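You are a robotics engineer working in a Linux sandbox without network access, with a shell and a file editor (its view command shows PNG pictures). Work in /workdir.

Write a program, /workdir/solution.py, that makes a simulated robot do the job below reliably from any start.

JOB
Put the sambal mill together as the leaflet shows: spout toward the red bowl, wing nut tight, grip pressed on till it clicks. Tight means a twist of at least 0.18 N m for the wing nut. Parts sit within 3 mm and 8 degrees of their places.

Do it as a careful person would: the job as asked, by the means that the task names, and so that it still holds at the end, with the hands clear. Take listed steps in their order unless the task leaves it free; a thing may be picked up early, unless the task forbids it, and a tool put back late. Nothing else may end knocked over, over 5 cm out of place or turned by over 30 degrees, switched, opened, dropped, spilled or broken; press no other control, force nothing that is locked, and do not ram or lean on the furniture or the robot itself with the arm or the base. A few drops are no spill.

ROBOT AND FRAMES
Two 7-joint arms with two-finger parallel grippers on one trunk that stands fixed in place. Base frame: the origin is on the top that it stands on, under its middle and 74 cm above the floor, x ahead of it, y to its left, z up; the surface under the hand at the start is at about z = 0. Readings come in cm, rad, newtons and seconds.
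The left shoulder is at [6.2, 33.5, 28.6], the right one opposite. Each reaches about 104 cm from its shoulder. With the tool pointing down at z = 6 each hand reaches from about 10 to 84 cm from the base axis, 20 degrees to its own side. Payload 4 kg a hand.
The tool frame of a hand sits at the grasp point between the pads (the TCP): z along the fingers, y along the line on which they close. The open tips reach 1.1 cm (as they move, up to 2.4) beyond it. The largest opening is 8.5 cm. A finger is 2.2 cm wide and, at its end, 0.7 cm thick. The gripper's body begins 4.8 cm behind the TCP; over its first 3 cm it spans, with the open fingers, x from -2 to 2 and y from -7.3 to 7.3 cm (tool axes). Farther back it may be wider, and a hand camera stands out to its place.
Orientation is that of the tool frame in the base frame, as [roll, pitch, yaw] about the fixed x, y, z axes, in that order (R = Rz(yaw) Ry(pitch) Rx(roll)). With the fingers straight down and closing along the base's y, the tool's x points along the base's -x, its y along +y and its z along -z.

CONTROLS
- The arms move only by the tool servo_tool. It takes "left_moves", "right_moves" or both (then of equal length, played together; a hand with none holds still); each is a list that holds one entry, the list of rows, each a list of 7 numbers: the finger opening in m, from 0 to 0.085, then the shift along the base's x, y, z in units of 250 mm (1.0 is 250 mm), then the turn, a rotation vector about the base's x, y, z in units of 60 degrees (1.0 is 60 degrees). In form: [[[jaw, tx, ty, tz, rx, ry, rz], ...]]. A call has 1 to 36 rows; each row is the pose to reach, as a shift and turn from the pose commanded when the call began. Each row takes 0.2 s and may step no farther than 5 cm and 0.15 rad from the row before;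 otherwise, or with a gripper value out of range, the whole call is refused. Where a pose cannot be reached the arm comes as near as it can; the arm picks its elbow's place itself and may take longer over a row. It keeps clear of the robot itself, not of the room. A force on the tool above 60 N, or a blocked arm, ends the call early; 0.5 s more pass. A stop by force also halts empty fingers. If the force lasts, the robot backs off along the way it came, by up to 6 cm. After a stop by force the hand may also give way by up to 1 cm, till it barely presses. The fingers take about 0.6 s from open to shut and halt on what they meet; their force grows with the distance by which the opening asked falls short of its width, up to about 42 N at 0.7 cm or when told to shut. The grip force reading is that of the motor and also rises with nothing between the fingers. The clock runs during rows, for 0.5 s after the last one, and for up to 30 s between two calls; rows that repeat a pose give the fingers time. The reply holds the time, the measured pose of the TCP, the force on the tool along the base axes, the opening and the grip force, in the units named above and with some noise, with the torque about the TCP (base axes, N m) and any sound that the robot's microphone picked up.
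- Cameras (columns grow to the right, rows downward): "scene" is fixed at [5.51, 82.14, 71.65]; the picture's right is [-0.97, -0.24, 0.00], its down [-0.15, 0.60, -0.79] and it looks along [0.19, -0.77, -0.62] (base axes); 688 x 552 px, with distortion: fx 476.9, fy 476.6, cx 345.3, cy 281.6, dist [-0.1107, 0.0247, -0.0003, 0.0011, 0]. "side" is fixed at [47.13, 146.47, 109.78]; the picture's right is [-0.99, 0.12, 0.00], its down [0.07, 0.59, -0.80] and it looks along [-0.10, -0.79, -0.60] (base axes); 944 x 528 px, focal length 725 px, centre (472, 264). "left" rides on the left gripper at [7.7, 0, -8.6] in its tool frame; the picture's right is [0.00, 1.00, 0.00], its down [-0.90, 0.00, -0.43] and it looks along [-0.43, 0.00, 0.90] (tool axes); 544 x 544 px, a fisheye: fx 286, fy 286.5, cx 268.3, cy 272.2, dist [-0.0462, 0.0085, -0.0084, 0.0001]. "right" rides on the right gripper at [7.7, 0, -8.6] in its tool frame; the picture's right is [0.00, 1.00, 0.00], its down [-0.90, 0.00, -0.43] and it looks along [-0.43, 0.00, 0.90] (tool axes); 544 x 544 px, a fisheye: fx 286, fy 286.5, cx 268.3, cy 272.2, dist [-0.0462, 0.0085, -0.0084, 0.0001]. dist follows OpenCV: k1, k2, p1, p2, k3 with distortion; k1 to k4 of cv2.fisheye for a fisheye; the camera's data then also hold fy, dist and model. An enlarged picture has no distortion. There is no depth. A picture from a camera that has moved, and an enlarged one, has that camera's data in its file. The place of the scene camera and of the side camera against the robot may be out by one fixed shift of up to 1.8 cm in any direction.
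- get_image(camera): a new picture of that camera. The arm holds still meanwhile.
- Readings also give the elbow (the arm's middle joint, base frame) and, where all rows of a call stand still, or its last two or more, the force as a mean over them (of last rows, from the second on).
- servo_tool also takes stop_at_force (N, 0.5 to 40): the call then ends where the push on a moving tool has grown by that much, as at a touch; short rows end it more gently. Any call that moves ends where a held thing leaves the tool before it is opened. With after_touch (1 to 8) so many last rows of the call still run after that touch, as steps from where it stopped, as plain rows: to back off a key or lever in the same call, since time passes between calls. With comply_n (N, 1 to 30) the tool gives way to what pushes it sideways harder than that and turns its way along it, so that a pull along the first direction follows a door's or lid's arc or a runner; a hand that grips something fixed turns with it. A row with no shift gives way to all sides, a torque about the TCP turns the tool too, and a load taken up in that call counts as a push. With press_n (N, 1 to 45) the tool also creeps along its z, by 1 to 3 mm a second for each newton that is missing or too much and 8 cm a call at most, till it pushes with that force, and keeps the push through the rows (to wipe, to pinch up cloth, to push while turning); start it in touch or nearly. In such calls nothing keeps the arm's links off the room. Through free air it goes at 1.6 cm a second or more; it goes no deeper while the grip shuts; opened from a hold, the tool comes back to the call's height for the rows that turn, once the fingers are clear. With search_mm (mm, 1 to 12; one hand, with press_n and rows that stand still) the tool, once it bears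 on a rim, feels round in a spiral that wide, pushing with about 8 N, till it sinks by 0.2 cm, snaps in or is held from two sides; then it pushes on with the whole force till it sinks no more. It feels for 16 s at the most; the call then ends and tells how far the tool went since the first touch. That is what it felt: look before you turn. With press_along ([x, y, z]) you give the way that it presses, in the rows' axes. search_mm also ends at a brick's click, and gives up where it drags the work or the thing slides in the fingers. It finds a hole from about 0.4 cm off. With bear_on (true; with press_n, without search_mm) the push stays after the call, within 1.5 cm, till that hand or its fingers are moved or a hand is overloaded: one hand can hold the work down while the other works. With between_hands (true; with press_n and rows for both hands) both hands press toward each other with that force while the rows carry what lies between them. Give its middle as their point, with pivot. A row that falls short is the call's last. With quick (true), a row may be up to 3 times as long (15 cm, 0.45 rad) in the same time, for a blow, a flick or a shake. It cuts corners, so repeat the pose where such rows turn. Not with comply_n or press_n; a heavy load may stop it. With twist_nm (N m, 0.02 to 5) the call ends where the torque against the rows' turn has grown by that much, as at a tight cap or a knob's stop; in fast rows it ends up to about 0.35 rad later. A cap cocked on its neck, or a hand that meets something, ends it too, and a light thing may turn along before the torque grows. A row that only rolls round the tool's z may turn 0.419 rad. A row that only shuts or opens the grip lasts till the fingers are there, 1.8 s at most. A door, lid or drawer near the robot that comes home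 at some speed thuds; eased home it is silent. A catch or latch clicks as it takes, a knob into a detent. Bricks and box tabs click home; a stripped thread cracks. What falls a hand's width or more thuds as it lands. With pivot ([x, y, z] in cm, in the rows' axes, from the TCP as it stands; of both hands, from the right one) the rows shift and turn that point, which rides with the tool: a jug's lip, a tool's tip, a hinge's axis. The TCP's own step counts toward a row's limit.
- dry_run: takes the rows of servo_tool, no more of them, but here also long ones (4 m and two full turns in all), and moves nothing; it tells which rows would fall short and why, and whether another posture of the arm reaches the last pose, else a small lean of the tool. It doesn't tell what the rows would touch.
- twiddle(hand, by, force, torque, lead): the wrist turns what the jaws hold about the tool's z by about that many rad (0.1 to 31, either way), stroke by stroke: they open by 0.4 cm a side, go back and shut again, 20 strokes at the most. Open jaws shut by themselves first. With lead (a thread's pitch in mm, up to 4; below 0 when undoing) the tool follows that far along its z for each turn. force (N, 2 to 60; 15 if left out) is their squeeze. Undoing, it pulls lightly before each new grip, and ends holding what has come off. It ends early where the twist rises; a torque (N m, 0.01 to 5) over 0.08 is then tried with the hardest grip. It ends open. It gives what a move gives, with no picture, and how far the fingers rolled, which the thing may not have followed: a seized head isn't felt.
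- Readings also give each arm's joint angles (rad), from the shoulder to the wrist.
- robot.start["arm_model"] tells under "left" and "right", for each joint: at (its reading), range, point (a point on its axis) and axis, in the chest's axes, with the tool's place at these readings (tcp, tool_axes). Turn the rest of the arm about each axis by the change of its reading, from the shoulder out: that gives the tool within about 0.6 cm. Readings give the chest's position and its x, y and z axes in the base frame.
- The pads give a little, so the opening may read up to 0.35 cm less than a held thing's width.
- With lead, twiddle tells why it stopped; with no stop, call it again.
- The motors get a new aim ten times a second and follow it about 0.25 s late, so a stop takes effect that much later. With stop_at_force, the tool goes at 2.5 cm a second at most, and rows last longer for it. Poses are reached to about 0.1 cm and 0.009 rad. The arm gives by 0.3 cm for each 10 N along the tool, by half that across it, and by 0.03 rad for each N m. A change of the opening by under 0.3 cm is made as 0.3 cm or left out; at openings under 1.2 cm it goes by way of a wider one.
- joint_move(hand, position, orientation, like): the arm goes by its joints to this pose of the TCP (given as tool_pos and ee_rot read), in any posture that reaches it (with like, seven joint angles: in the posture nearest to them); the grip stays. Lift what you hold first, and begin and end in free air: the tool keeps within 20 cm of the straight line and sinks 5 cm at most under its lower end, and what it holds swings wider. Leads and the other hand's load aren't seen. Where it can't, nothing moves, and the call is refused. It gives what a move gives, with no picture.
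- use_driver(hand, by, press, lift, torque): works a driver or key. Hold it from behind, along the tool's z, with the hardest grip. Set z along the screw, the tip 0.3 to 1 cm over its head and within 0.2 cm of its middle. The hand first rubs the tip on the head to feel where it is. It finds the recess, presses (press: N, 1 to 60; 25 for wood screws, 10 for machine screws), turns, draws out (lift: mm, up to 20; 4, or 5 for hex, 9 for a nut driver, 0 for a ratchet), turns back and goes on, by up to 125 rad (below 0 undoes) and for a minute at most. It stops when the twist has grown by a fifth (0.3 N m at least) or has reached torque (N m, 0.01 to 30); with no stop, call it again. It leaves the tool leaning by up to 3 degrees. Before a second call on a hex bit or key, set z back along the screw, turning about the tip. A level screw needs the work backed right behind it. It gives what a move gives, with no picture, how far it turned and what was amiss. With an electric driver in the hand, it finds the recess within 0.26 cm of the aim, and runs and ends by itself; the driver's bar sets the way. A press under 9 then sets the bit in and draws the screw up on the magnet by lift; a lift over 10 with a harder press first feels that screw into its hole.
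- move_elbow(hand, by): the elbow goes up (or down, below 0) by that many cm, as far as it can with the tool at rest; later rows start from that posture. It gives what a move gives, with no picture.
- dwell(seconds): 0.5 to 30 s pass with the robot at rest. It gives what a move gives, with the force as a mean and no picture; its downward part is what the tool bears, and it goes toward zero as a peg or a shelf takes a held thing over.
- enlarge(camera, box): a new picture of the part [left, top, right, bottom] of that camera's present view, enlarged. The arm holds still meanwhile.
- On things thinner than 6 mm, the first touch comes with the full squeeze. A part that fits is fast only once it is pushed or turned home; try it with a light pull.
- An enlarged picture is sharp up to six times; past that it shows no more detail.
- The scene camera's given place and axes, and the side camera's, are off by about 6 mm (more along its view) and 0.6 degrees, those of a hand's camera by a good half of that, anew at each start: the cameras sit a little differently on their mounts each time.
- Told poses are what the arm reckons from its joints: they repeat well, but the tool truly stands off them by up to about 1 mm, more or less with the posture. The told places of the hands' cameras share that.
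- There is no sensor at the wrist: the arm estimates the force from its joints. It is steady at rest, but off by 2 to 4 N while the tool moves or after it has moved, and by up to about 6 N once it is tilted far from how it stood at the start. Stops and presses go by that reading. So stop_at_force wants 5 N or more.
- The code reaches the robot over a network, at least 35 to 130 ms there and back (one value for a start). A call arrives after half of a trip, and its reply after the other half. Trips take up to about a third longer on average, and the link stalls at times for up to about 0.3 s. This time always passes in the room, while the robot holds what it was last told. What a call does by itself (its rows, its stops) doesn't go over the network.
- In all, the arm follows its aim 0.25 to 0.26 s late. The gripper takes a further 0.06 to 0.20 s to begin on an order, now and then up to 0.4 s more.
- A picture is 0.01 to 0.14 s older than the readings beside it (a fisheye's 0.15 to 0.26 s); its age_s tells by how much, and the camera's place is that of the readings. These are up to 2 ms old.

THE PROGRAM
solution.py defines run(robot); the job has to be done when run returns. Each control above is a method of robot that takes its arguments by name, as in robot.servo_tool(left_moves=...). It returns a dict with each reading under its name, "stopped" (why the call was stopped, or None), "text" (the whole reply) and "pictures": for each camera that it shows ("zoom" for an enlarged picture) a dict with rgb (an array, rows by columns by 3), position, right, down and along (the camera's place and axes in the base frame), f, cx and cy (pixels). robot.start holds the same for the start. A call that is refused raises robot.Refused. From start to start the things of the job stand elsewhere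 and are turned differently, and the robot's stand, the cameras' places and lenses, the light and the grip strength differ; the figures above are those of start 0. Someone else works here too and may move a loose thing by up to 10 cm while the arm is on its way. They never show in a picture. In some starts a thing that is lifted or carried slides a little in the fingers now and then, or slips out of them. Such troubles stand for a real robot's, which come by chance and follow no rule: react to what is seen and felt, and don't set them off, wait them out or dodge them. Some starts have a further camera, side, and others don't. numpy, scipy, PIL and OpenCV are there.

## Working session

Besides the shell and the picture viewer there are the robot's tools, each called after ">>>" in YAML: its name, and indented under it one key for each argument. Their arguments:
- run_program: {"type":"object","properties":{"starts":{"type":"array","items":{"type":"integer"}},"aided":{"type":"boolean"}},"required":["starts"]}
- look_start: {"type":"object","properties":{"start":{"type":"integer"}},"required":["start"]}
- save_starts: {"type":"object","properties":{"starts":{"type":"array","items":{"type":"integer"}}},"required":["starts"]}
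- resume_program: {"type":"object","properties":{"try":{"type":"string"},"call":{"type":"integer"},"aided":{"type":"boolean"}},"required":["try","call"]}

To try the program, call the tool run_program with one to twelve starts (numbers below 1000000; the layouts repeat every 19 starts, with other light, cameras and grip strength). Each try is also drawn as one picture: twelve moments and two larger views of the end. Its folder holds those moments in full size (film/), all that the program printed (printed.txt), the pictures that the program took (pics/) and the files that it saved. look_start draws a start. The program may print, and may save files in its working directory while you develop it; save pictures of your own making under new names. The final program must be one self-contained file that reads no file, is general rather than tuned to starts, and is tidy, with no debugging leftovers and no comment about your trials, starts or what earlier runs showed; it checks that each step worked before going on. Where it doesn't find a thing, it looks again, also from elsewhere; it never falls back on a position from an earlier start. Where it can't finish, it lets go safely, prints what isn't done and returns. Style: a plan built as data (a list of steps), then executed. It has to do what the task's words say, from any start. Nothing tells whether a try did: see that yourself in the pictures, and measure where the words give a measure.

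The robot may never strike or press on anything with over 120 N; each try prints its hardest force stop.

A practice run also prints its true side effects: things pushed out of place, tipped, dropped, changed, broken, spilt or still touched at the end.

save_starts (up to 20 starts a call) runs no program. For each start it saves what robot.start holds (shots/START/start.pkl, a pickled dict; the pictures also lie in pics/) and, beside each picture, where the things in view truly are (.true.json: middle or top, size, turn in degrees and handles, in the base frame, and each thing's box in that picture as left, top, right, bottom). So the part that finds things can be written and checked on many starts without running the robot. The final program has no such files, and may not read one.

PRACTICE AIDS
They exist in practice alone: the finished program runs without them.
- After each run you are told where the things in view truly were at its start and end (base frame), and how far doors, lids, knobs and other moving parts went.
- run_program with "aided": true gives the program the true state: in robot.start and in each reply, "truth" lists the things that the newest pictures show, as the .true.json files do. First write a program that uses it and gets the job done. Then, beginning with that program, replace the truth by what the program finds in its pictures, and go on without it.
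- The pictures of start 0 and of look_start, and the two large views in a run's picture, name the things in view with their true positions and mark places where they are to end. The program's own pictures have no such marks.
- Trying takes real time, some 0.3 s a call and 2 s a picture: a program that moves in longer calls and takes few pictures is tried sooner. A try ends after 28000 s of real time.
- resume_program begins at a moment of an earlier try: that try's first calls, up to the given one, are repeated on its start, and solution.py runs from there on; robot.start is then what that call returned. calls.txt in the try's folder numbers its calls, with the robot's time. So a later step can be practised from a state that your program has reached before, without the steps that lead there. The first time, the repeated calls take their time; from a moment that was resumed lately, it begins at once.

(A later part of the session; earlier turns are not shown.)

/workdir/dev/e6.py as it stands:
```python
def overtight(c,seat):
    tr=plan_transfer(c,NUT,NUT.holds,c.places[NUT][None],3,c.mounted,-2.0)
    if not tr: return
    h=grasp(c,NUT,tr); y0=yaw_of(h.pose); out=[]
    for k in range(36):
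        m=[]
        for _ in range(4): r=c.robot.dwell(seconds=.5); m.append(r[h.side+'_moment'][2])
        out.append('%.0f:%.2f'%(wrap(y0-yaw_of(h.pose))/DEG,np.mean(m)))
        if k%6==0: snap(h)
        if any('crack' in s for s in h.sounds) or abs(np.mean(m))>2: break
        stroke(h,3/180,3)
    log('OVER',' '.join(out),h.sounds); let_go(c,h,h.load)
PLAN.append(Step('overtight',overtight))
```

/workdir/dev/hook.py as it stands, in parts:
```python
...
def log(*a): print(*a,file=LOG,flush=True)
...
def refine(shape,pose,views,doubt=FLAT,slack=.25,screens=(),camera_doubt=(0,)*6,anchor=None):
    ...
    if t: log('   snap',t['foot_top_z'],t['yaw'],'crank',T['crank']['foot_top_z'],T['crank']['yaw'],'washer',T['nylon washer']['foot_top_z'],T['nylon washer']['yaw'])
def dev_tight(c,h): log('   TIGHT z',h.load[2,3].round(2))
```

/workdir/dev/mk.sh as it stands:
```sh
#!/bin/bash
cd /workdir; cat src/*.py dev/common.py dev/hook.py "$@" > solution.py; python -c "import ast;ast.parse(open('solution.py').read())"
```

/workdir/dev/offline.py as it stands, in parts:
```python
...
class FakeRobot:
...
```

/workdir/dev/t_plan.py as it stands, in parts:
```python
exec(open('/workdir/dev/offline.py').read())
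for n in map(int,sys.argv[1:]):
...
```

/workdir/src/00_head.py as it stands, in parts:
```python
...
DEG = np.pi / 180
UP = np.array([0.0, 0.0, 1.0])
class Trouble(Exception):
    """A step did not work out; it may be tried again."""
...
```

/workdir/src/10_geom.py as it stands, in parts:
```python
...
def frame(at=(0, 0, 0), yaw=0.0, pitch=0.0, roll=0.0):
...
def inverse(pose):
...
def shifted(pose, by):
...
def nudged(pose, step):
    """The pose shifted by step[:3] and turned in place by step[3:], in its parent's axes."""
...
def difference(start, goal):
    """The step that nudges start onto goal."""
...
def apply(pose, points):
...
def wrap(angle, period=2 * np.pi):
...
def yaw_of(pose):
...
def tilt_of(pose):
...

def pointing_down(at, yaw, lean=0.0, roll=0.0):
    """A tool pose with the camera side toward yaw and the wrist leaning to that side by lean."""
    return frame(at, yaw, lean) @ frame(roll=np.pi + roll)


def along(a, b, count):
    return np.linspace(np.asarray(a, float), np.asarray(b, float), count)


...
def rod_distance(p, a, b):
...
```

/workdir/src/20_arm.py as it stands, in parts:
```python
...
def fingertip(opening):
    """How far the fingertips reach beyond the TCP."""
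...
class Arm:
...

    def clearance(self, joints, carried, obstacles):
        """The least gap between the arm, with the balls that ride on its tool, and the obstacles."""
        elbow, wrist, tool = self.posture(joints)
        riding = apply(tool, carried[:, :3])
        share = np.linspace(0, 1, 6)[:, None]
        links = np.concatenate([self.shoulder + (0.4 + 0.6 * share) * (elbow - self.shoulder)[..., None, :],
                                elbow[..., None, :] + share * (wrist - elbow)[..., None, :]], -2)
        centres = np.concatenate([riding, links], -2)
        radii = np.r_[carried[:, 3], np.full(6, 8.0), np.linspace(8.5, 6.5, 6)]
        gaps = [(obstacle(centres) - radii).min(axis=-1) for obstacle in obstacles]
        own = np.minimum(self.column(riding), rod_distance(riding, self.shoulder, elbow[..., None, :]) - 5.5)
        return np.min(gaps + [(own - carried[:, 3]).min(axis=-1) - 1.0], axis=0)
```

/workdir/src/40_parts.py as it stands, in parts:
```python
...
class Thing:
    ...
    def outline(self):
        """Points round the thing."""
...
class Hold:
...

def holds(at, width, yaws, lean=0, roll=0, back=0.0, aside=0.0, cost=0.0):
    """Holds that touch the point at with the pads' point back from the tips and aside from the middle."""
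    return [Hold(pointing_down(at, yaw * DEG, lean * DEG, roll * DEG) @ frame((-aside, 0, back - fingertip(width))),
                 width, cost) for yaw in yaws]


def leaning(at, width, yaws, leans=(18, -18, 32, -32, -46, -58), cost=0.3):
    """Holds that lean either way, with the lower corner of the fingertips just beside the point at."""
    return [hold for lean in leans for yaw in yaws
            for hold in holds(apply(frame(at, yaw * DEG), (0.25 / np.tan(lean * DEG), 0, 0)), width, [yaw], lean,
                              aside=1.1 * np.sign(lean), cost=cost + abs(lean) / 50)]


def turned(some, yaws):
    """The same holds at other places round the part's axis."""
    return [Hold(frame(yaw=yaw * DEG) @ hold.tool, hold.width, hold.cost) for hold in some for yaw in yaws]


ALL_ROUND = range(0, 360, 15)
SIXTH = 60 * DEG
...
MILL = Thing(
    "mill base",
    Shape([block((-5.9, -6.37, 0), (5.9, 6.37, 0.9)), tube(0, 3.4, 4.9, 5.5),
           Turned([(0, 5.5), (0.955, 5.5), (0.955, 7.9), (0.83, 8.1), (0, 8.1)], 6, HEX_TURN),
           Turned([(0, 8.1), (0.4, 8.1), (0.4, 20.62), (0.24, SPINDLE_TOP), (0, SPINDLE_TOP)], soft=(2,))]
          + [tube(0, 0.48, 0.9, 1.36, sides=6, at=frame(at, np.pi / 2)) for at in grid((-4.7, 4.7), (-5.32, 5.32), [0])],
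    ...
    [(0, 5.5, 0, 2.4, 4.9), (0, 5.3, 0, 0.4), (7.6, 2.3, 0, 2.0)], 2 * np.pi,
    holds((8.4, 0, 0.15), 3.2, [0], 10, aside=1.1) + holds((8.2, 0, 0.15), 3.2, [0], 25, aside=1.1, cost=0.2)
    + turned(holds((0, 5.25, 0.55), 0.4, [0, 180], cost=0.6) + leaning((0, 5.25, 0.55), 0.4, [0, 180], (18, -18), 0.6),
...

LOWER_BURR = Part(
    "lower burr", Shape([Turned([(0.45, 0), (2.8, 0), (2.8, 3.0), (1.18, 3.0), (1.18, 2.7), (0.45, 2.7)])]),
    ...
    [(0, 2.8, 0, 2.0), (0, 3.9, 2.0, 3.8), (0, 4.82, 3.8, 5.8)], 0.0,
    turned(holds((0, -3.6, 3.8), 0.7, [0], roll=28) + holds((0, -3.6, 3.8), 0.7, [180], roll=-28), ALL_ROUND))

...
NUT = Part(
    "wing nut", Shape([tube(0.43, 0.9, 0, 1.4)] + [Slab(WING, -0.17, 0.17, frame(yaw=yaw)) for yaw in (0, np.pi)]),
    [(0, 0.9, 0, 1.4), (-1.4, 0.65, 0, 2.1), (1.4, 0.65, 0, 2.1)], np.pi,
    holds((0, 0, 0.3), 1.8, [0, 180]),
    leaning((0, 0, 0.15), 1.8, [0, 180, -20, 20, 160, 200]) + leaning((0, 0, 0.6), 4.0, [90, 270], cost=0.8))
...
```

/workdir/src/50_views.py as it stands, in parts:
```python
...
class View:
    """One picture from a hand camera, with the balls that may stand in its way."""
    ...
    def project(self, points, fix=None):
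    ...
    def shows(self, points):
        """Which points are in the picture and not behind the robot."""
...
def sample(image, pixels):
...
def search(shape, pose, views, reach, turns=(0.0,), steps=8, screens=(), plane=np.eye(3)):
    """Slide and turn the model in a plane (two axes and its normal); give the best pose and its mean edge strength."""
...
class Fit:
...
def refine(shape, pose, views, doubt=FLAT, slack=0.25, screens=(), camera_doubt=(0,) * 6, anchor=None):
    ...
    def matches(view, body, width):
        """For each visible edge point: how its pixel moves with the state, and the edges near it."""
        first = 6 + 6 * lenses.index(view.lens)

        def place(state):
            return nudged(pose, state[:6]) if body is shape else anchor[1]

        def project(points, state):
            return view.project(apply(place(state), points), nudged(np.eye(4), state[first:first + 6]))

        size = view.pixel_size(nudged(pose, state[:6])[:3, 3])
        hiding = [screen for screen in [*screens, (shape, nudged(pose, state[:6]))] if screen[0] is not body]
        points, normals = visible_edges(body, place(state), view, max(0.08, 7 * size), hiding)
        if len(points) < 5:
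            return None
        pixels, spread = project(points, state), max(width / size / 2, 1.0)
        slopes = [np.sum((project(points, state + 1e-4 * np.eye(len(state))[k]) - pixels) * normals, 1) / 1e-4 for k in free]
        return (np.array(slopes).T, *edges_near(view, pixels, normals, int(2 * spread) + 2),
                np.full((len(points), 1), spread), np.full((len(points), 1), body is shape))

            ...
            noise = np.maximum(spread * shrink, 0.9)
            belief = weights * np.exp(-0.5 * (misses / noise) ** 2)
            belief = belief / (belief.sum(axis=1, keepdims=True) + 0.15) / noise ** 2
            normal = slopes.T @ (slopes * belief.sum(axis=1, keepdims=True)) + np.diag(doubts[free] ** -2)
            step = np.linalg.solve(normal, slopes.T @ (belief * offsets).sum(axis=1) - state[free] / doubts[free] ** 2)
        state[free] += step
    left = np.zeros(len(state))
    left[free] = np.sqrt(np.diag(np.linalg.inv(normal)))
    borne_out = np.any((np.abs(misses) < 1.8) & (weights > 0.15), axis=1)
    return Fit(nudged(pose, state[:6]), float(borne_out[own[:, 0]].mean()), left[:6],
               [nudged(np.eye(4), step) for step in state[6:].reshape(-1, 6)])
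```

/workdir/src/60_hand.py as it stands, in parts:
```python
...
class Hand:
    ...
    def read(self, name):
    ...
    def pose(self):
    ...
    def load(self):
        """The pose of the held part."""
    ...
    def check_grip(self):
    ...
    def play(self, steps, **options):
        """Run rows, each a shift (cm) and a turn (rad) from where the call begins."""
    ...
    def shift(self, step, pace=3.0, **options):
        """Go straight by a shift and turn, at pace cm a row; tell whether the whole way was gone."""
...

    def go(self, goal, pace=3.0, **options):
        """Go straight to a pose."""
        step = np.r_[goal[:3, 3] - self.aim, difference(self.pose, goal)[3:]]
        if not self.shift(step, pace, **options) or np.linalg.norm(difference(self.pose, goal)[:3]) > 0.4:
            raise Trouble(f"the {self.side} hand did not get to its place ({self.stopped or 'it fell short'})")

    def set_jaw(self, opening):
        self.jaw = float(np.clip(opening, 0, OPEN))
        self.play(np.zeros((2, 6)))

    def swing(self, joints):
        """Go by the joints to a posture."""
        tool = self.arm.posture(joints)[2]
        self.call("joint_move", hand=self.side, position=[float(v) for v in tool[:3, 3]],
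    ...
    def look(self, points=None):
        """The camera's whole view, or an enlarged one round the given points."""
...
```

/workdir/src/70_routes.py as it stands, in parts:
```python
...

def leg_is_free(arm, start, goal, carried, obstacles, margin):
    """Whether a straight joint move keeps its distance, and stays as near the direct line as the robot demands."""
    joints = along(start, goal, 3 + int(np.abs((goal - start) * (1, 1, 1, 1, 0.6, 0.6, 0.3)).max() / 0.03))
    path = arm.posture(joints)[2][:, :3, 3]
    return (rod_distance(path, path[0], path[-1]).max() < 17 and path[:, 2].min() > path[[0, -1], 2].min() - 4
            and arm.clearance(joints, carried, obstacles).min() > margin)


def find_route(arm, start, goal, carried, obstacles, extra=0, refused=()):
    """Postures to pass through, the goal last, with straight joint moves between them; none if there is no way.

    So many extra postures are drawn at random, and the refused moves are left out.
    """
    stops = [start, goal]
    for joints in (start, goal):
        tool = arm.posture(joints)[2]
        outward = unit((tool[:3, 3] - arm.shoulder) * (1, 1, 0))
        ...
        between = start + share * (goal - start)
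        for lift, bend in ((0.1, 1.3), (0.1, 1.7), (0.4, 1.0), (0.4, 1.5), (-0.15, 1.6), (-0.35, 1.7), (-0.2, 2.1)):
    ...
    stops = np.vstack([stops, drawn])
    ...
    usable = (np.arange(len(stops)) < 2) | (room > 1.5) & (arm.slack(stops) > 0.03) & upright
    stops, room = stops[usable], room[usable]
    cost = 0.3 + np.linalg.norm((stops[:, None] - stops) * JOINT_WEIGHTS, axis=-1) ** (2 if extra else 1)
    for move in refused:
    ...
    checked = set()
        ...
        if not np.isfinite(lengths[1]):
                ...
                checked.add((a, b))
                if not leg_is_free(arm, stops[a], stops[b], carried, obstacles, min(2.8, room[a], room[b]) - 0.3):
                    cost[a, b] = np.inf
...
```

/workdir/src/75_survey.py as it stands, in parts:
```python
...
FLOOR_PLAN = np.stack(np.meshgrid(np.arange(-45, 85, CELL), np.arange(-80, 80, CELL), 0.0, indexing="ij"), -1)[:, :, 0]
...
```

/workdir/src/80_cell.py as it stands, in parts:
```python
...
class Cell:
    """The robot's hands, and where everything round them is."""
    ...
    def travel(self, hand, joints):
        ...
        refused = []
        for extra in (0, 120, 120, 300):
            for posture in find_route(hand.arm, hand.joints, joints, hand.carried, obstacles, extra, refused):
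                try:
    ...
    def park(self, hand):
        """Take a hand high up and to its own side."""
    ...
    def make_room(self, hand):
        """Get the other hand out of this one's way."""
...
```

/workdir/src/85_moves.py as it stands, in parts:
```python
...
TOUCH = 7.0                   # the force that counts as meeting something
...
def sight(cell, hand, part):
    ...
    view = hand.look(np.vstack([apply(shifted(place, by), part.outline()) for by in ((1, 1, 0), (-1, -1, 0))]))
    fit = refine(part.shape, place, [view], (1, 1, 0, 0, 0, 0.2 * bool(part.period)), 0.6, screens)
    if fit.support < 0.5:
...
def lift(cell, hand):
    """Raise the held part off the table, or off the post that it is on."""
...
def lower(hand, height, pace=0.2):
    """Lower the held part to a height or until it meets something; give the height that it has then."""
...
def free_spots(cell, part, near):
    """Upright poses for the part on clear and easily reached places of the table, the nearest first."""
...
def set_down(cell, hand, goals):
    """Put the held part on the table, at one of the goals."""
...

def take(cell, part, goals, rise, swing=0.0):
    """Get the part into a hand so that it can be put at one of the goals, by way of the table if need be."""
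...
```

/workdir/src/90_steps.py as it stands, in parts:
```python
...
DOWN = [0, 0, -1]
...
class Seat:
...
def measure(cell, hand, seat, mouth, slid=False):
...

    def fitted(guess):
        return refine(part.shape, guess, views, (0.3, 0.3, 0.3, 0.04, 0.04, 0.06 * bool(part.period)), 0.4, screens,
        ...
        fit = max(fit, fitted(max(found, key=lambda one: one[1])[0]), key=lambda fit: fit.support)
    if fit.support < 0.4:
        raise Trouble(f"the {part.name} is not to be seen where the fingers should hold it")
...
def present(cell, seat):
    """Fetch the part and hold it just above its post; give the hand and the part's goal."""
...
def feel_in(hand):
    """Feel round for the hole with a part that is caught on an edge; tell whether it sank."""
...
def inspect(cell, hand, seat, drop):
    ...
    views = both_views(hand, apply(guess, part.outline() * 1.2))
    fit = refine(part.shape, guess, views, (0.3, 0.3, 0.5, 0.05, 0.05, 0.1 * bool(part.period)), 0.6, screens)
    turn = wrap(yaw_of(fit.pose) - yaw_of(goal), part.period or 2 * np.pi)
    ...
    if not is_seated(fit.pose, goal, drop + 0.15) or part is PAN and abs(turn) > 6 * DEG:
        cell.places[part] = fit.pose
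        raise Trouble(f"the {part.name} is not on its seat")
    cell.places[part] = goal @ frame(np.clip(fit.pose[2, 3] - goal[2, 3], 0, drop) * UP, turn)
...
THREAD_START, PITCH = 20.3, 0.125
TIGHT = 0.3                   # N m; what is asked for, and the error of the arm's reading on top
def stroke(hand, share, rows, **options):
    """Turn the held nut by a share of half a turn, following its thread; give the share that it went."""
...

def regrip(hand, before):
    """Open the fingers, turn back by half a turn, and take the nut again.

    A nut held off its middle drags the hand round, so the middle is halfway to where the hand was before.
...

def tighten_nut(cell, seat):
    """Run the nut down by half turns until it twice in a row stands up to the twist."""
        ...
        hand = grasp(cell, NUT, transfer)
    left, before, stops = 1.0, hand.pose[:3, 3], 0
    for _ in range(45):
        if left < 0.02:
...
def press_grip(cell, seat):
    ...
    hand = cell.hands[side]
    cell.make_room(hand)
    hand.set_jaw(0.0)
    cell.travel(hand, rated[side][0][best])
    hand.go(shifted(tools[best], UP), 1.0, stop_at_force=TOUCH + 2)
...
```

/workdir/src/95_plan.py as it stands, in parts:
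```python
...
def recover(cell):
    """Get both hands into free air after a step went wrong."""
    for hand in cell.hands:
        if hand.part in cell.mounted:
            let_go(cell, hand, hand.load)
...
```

View /tmp/m.jpg

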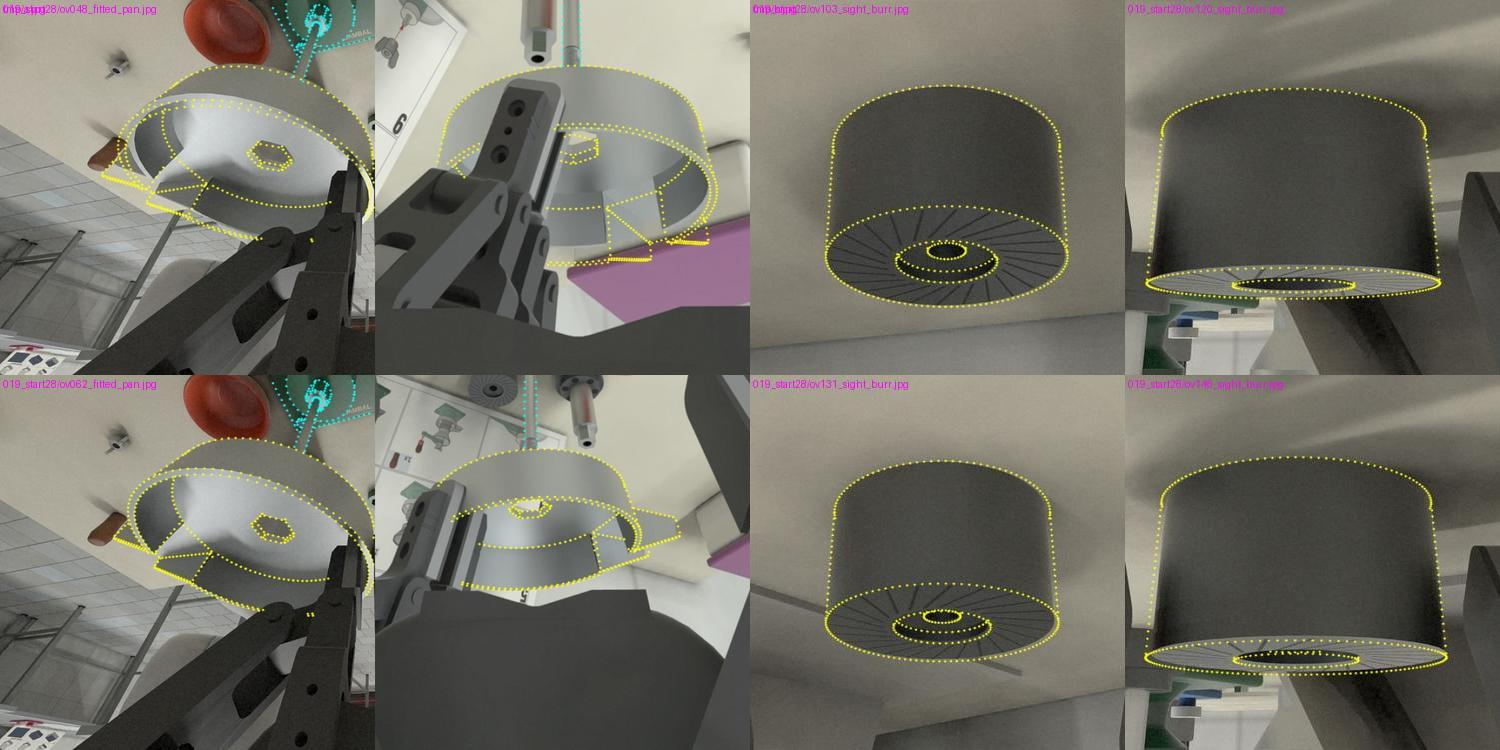

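```bash
cd /workdir; cat > dev/ed.py <<'EOF'
def ed(name,*pairs):
    import glob
    p,=glob.glob(f'/workdir/src/{name}*') if not name.endswith('.py') else ['/workdir/'+name]; s=open(p).read()
    for old,new in zip(pairs[::2],pairs[1::2]):
        if isinstance(old,tuple):
            a=s.index(old[0]); b=s.index(old[1],a+1) if old[1] else len(s); s=s[:a]+new+s[b:]
        else:
            assert s.count(old)==1,(name,s.count(old),old); s=s.replace(old,new)
    open(p,'w').write(s)
EOF
python - <<'EOF'
exec(open('/workdir/dev/ed.py').read())
ed('60',('    def go(self','    def set_jaw'),'''    def go(self, goal, pace=3.0, **options):
        """Go straight to a pose, and make up once for a miss."""
        for _ in range(2):
            step = np.r_[goal[:3, 3] - self.aim, difference(self.pose, goal)[3:]]
            arrived = self.shift(step, pace, **options)
            miss = np.linalg.norm(goal[:3, 3] - self.pose[:3, 3])
            if miss < 0.14 or not arrived:
                break
            self.aim = self.pose[:3, 3]
        if miss > 0.4 or not arrived:
            raise Trouble(f"the {self.side} hand did not get to its place ({self.stopped or 'it fell short'})")

''')
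ed('50','''max(width / size / 2, 1.0)''','''max(width / size / 2, 0.022 / size, 1.0)''',
 '''np.any((np.abs(misses) < 1.8) & (weights > 0.15), axis=1)''','''np.any((np.abs(misses) < 1.8 * spread) & (weights > 0.15), axis=1)''')
ed('40',('def holds(','def leaning'),'''def holds(at, width, yaws, lean=0, back=0.0, aside=0.0, cost=0.0):
    """Holds that touch the point at with the pads' point back from the tips and aside from the middle."""
    return [Hold(pointing_down(at, yaw * DEG, lean * DEG) @ frame((-aside, 0, back - fingertip(width))), width, cost)
            for yaw in yaws]


''',('def turned(','ALL_ROUND ='),'''def on_wall(some, at, slope, yaws):
    """Holds moved from the origin to a sloping wall at the point at, and to other places round the part's axis."""
    return [Hold(frame(yaw=yaw * DEG) @ frame(at, roll=-slope * DEG) @ hold.tool, hold.width, hold.cost)
            for hold in some for yaw in yaws]


ORIGIN = (0, 0, 0)
''',('''    holds((8.4, 0, 0.15)''','LOWER_BURR ='),'''    on_wall(holds(ORIGIN, 0.4, [0, 180]) + leaning(ORIGIN, 0.4, [0, 180], (18, -18), 0), (0, 5.2, 0.6), 6, range(-30, 211, 15))
    + holds((8.4, 0, 0.15), 3.2, [0], 10, aside=1.1, cost=0.8) + holds((8.2, 0, 0.15), 3.2, [0], 25, aside=1.1, cost=1),
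    on_wall(leaning(ORIGIN, 0.4, [0, 180], (-32, -46)), (0, 5.2, 0.6), 6, range(-30, 211, 30))
    + leaning((7.6, 0, 0.15), 3.2, [0, 180]))

''','''    turned(holds((0, -3.6, 3.8), 0.7, [0], roll=28) + holds((0, -3.6, 3.8), 0.7, [180], roll=-28), ALL_ROUND))''',
'''    on_wall(holds(ORIGIN, 0.7, [0, 180]), (0, 3.6, 3.8), 30, ALL_ROUND))''')
ed('10',('def pointing_down','def along'),'''def pointing_down(at, yaw, lean=0.0):
    """A tool pose with the camera side toward yaw and the wrist leaning to that side by lean."""
    return frame(at, yaw, lean) @ frame(roll=np.pi)


''')
ed('70',('def leg_is_free','def find_route'),'''def leg_is_free(arm, start, goal, carried, obstacles):
    """Whether a straight joint move keeps its distance, and stays as near the direct line as the robot demands."""
    joints = along(start, goal, 3 + int(np.abs((goal - start) * (1, 1, 1, 1, 0.6, 0.6, 0.3)).max() / 0.03))
    path = arm.posture(joints)[2][:, :3, 3]
    if rod_distance(path, path[0], path[-1]).max() > 17 or path[:, 2].min() < path[[0, -1], 2].min() - 4:
        return False
    room = arm.clearance(joints, carried, obstacles)
    near_ends = np.min([room[k] + 0.3 * np.linalg.norm(path - path[k], axis=1) for k in (0, -1)], axis=0)
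    return np.all(room > np.maximum(min(2.8, room[0], room[-1]), np.minimum(near_ends, 0.8)) - 0.3)


''',", carried, obstacles, min(2.8, room[a], room[b]) - 0.3):",", carried, obstacles):","    stops, room = stops[usable], room[usable]\n","    stops = stops[usable]\n")
ed('80',"for extra in (0, 120, 120, 300):\n            for posture in find_route(hand.arm, hand.joints, joints, hand.carried, obstacles, extra, refused):",
"""for attempt, extra in enumerate((0, 120, 120, 300) + (120, 300) * 4):
            if attempt > 3 + len(refused):
                break
            for posture in find_route(hand.arm, hand.joints, joints, hand.carried, obstacles, extra, refused):""")
ed('85',"(1, 1, 0, 0, 0, 0.2 * bool(part.period)), 0.6, screens)","(1, 1, 0.03, 0, 0, 0.2 * bool(part.period)), 0.6, screens)",
 "    cell.places[part] = fit.pose\n","    cell.places[part] = shifted(fit.pose, (place[2, 3] - fit.pose[2, 3]) * UP)\n",
 '''def take(cell''','''def put_aside(cell, hand):
    cell.make_room(hand)
    set_down(cell, hand, free_spots(cell, hand.part, hand.load[:3, 3]))


def take(cell''','''            cell.make_room(hand)
            set_down(cell, hand, free_spots(cell, part, hand.load[:3, 3]))
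''','''            put_aside(cell, hand)
''')
ed('90',('    def fitted(guess):','    if fit.support < 0.4:'),'''    def fitted(guess, slack):
        doubt = slack * np.array([1, 1, 1, 0.15, 0.15, 0.15 * bool(part.period)])
        return refine(part.shape, guess, views, doubt, slack, screens, (0.08, 0.08, 0.08, 0, 0, 0),
                      (seat.post.shape, cell.places[seat.post]))

    fit = fitted(guess, 0.35)
    if slid or fit.support < 0.55:
        pads, home = hand.pose[:3, [0, 2, 1]].T, apply(hand.pose, fingertip(hand.span) * UP - UP)
        widest = 24 if fit.support > 0.55 else 72
        found = [search(part.shape, nudged(frame(home), np.r_[0, 0, 0, turn * DEG * pads[2]]) @ shifted(guess, -home),
                        views, 1.2, screens=screens, plane=pads) for turn in range(-widest, widest + 1, 6)]
        fit = max(fit, fitted(max(found, key=lambda one: one[1])[0], 0.5), key=lambda fit: fit.support)
    if fit.support < 0.55:
        fit = max(fit, fitted(fitted(fit.pose, 1.2).pose, 0.35), key=lambda fit: fit.support)
''','''    fit = refine(part.shape, guess, views, (0.3, 0.3, 0.5, 0.05''','''    if part is NUT:
        guess = search(part.shape, guess, views, 0.2, np.arange(-45, 46, 5) * DEG, 2, screens)[0]
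    fit = refine(part.shape, guess, views, (0.3, 0.3, 0.5, 0.05''',
('def regrip','def tighten_nut'),'''def regrip(cell, hand):
    """Open the fingers, turn back by half a turn, square up with the spindle, and take the nut again."""
    hand.set_jaw(5.5)
    hand.play(np.arange(1, 23)[:, None] * (0, 0, 0, 0, 0, np.pi / 22))
    square = pointing_down(np.r_[cell.places[MILL][:2, 3], hand.aim[2]], yaw_of(hand.pose))
    if np.any(np.abs(difference(hand.pose, square)) > (0.12, 0.12, 1, 0.012, 0.012, 1)):
        hand.aim = np.r_[hand.pose[:2, 3], hand.aim[2]]
        hand.go(square)
    hand.set_jaw(hand.span - 1.0)
    hand.check_grip()


def start_nut(cell, seat):
    """Turn the nut onto the thread until a light pull no longer lifts it."""
    hand, _ = present(cell, seat)
    if tilt_of(hand.held) < 175 * DEG or np.hypot(*inverse(hand.held)[:2, 3]) > 0.4:
        lift(cell, hand)
        put_aside(cell, hand)
        raise Trouble("the wing nut sat askew in the fingers")
    for _ in range(3):
        if lower(hand, THREAD_START - 0.3, 0.1) > THREAD_START + 0.25:
            feel_in(hand)
        stroke(hand, 1, 22, press_n=4.0, press_along=DOWN)
        height = hand.load[2, 3]
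        hand.shift(0.5 * UP, 0.1, stop_at_force=TOUCH)
        if hand.load[2, 3] < height + 0.25:
            cell.mounted.append(NUT)
            return regrip(cell, hand)
        stroke(hand, -1, 22)
    raise Trouble("the wing nut does not take the thread")


''','''    left, before, stops = 1.0, hand.pose[:3, 3], 0
''','''    left, stops = 1.0, 0
''','''            regrip(hand, before)
            left, before = left + 1, hand.pose[:3, 3]
''','''            regrip(cell, hand)
            left += 1
''')
ed('95',('    for hand in cell.hands:\n        try:','def run'),'''    for hand in sorted(cell.hands, key=lambda hand: hand.part is None):
        try:
            recover(cell)
            if hand.part:
                put_aside(cell, hand)
            cell.park(hand)
        except Trouble as trouble:
            print(f"Clearing the {hand.side} hand: {trouble}")


''')
ed('dev/hook.py',('def dev_tight',None),'''def dev_tight(c,h):
    log('   TIGHT z',h.load[2,3].round(2))
    if not DEV.get('over'): return
    y0=yaw_of(h.pose); out=[]; n0=None
    for k in range(22):
        m=np.mean([c.robot.dwell(seconds=.5)[h.side+'_moment'][2] for _ in range(5)])
        h.other.look(apply(h.load,NUT.outline()*1.5)); n=DEV['T']['wing nut']['yaw']; n0=n if n0 is None else n0
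        out.append('%.0f/%.0f:%.2f'%(wrap(y0-yaw_of(h.pose))/DEG,wrap(n0-n,360),m))
        if any('crack' in s for s in h.sounds) or abs(m)>1.3: break
        stroke(h,(1 if k<8 else 3)/180,3)
    log('OVER',' '.join(out),h.sounds)
''')
open('/workdir/dev/e6.py','w').write("DEV['over']=True\n")
EOF
grep -n "roll" src/*.py | head; (timeout 500 python dev/t_plan.py 0 1 2 3 4 5 6 7 8 9 > /tmp/a.txt 2>&1 & timeout 500 python dev/t_plan.py 10 11 12 13 14 15 16 17 18 >/tmp/b.txt 2>&1; wait); cat /tmp/a.txt /tmp/b.txt | sed 's/lower:.*hoppe/hoppe/; s/crank:.*//' | cut -c1-150 | paste - - -
```

```text
src/10_geom.py:3:def frame(at=(0, 0, 0), yaw=0.0, pitch=0.0, roll=0.0):
src/10_geom.py:5:    pose[:3, :3] = Rotation.from_euler("xyz", [roll, pitch, yaw]).as_matrix()
src/10_geom.py:57:    return frame(at, yaw, lean) @ frame(roll=np.pi)
src/40_parts.py:56:    return [Hold(frame(yaw=yaw * DEG) @ frame(at, roll=-slope * DEG) @ hold.tool, hold.width, hold.cost)
src/60_hand.py:24:        roll, pitch, yaw = self.read("ee_rot")
src/60_hand.py:25:        return frame(self.read("tool_pos"), yaw, pitch, roll)
0 spout:r19w0.4 hoppe:l30 	1 spout:l19w0.4 hoppe:l30 	2 spout:l19w0.4 hoppe:l30 
3 spout:r19w0.4 hoppe:l30 	4 spout:l19w0.4 hoppe:l30 	5 spout:l19w0.4 hoppe:l30 
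6 spout:r19w0.4 hoppe:l30 	7 spout:l19w0.4 hoppe:l30 	8 spout:l19w0.4 hoppe:l30 
9 spout:l19w0.4 hoppe:l30 	10 spout:l19w0.4 hoppe:l30 	11 spout:r19w0.4 hoppe:r30 
12 spout:l19w0.4 hoppe:l30 	13 spout:l19w0.4 hoppe:l30 	14 spout:r19w0.4 hoppe:l30 
15 spout:r19w0.4 hoppe:l30 	16 spout:l19w0.4 hoppe:l30 	17 spout:l19w0.4 hoppe:l30 
18 spout:l19w0.4 hoppe:l30 		
```

```bash
cd /workdir; python - <<'EOF'
exec(open('/workdir/dev/ed.py').read())
ed('90','''        hand.go(square)
''','''        place = frame(np.r_[square[:2, 3], hand.load[2, 3]], yaw_of(hand.load))
        hand.go(square)
        hand.held = inverse(square) @ place
''')
EOF
cat >> dev/offline.py <<'EOF'
def survey_set(n):
    d=pickle.load(open(f'/workdir/surv/{n}.pkl','rb')); c=Cell(FakeRobot(n)); views=[]
    for h,f in zip(c.hands,d['fix']): h.lens.fix=f
    for data,right,bl in d['views']:
        v=View(data,c.hands[int(right)].lens,8.5); v.blockers=bl; views.append(v)
    return c,views,d
EOF
cat > dev/d8.py <<'EOF'
exec(open('/workdir/dev/offline.py').read())
rows=[]
for n,k in zip(map(int,sys.argv[1::2]),map(int,sys.argv[2::2])):
    c,views,d=survey_set(n); v=views[k]
    logs=np.log(cv2.GaussianBlur(v.rgb,(0,0),1.2)+6); t=np.stack([logs[...,0]-logs[...,1],logs[...,2]-logs[...,1],logs[...,1]],-1)
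    P=FLOOR_PLAN[::4,::4].reshape(-1,3); P=P[(np.linalg.norm(P-(15,0,0),axis=1)<42)]; P=P[v.shows(P)]
    ref=np.median(sample(t,v.project(P)),axis=0); t=t-ref
    vis=np.clip(128+np.stack([t[...,0]*900,t[...,2]*150,t[...,1]*900],-1),0,255)
    rows.append(np.vstack([v.rgb,vis]).astype(np.uint8))
cv2.imwrite('/tmp/m.jpg',cv2.resize(np.hstack(rows),None,fx=.9,fy=.9,interpolation=cv2.INTER_AREA)[...,::-1])
EOF
python dev/d8.py 0 0 5 9 9 3
```

```text
(no output)
```

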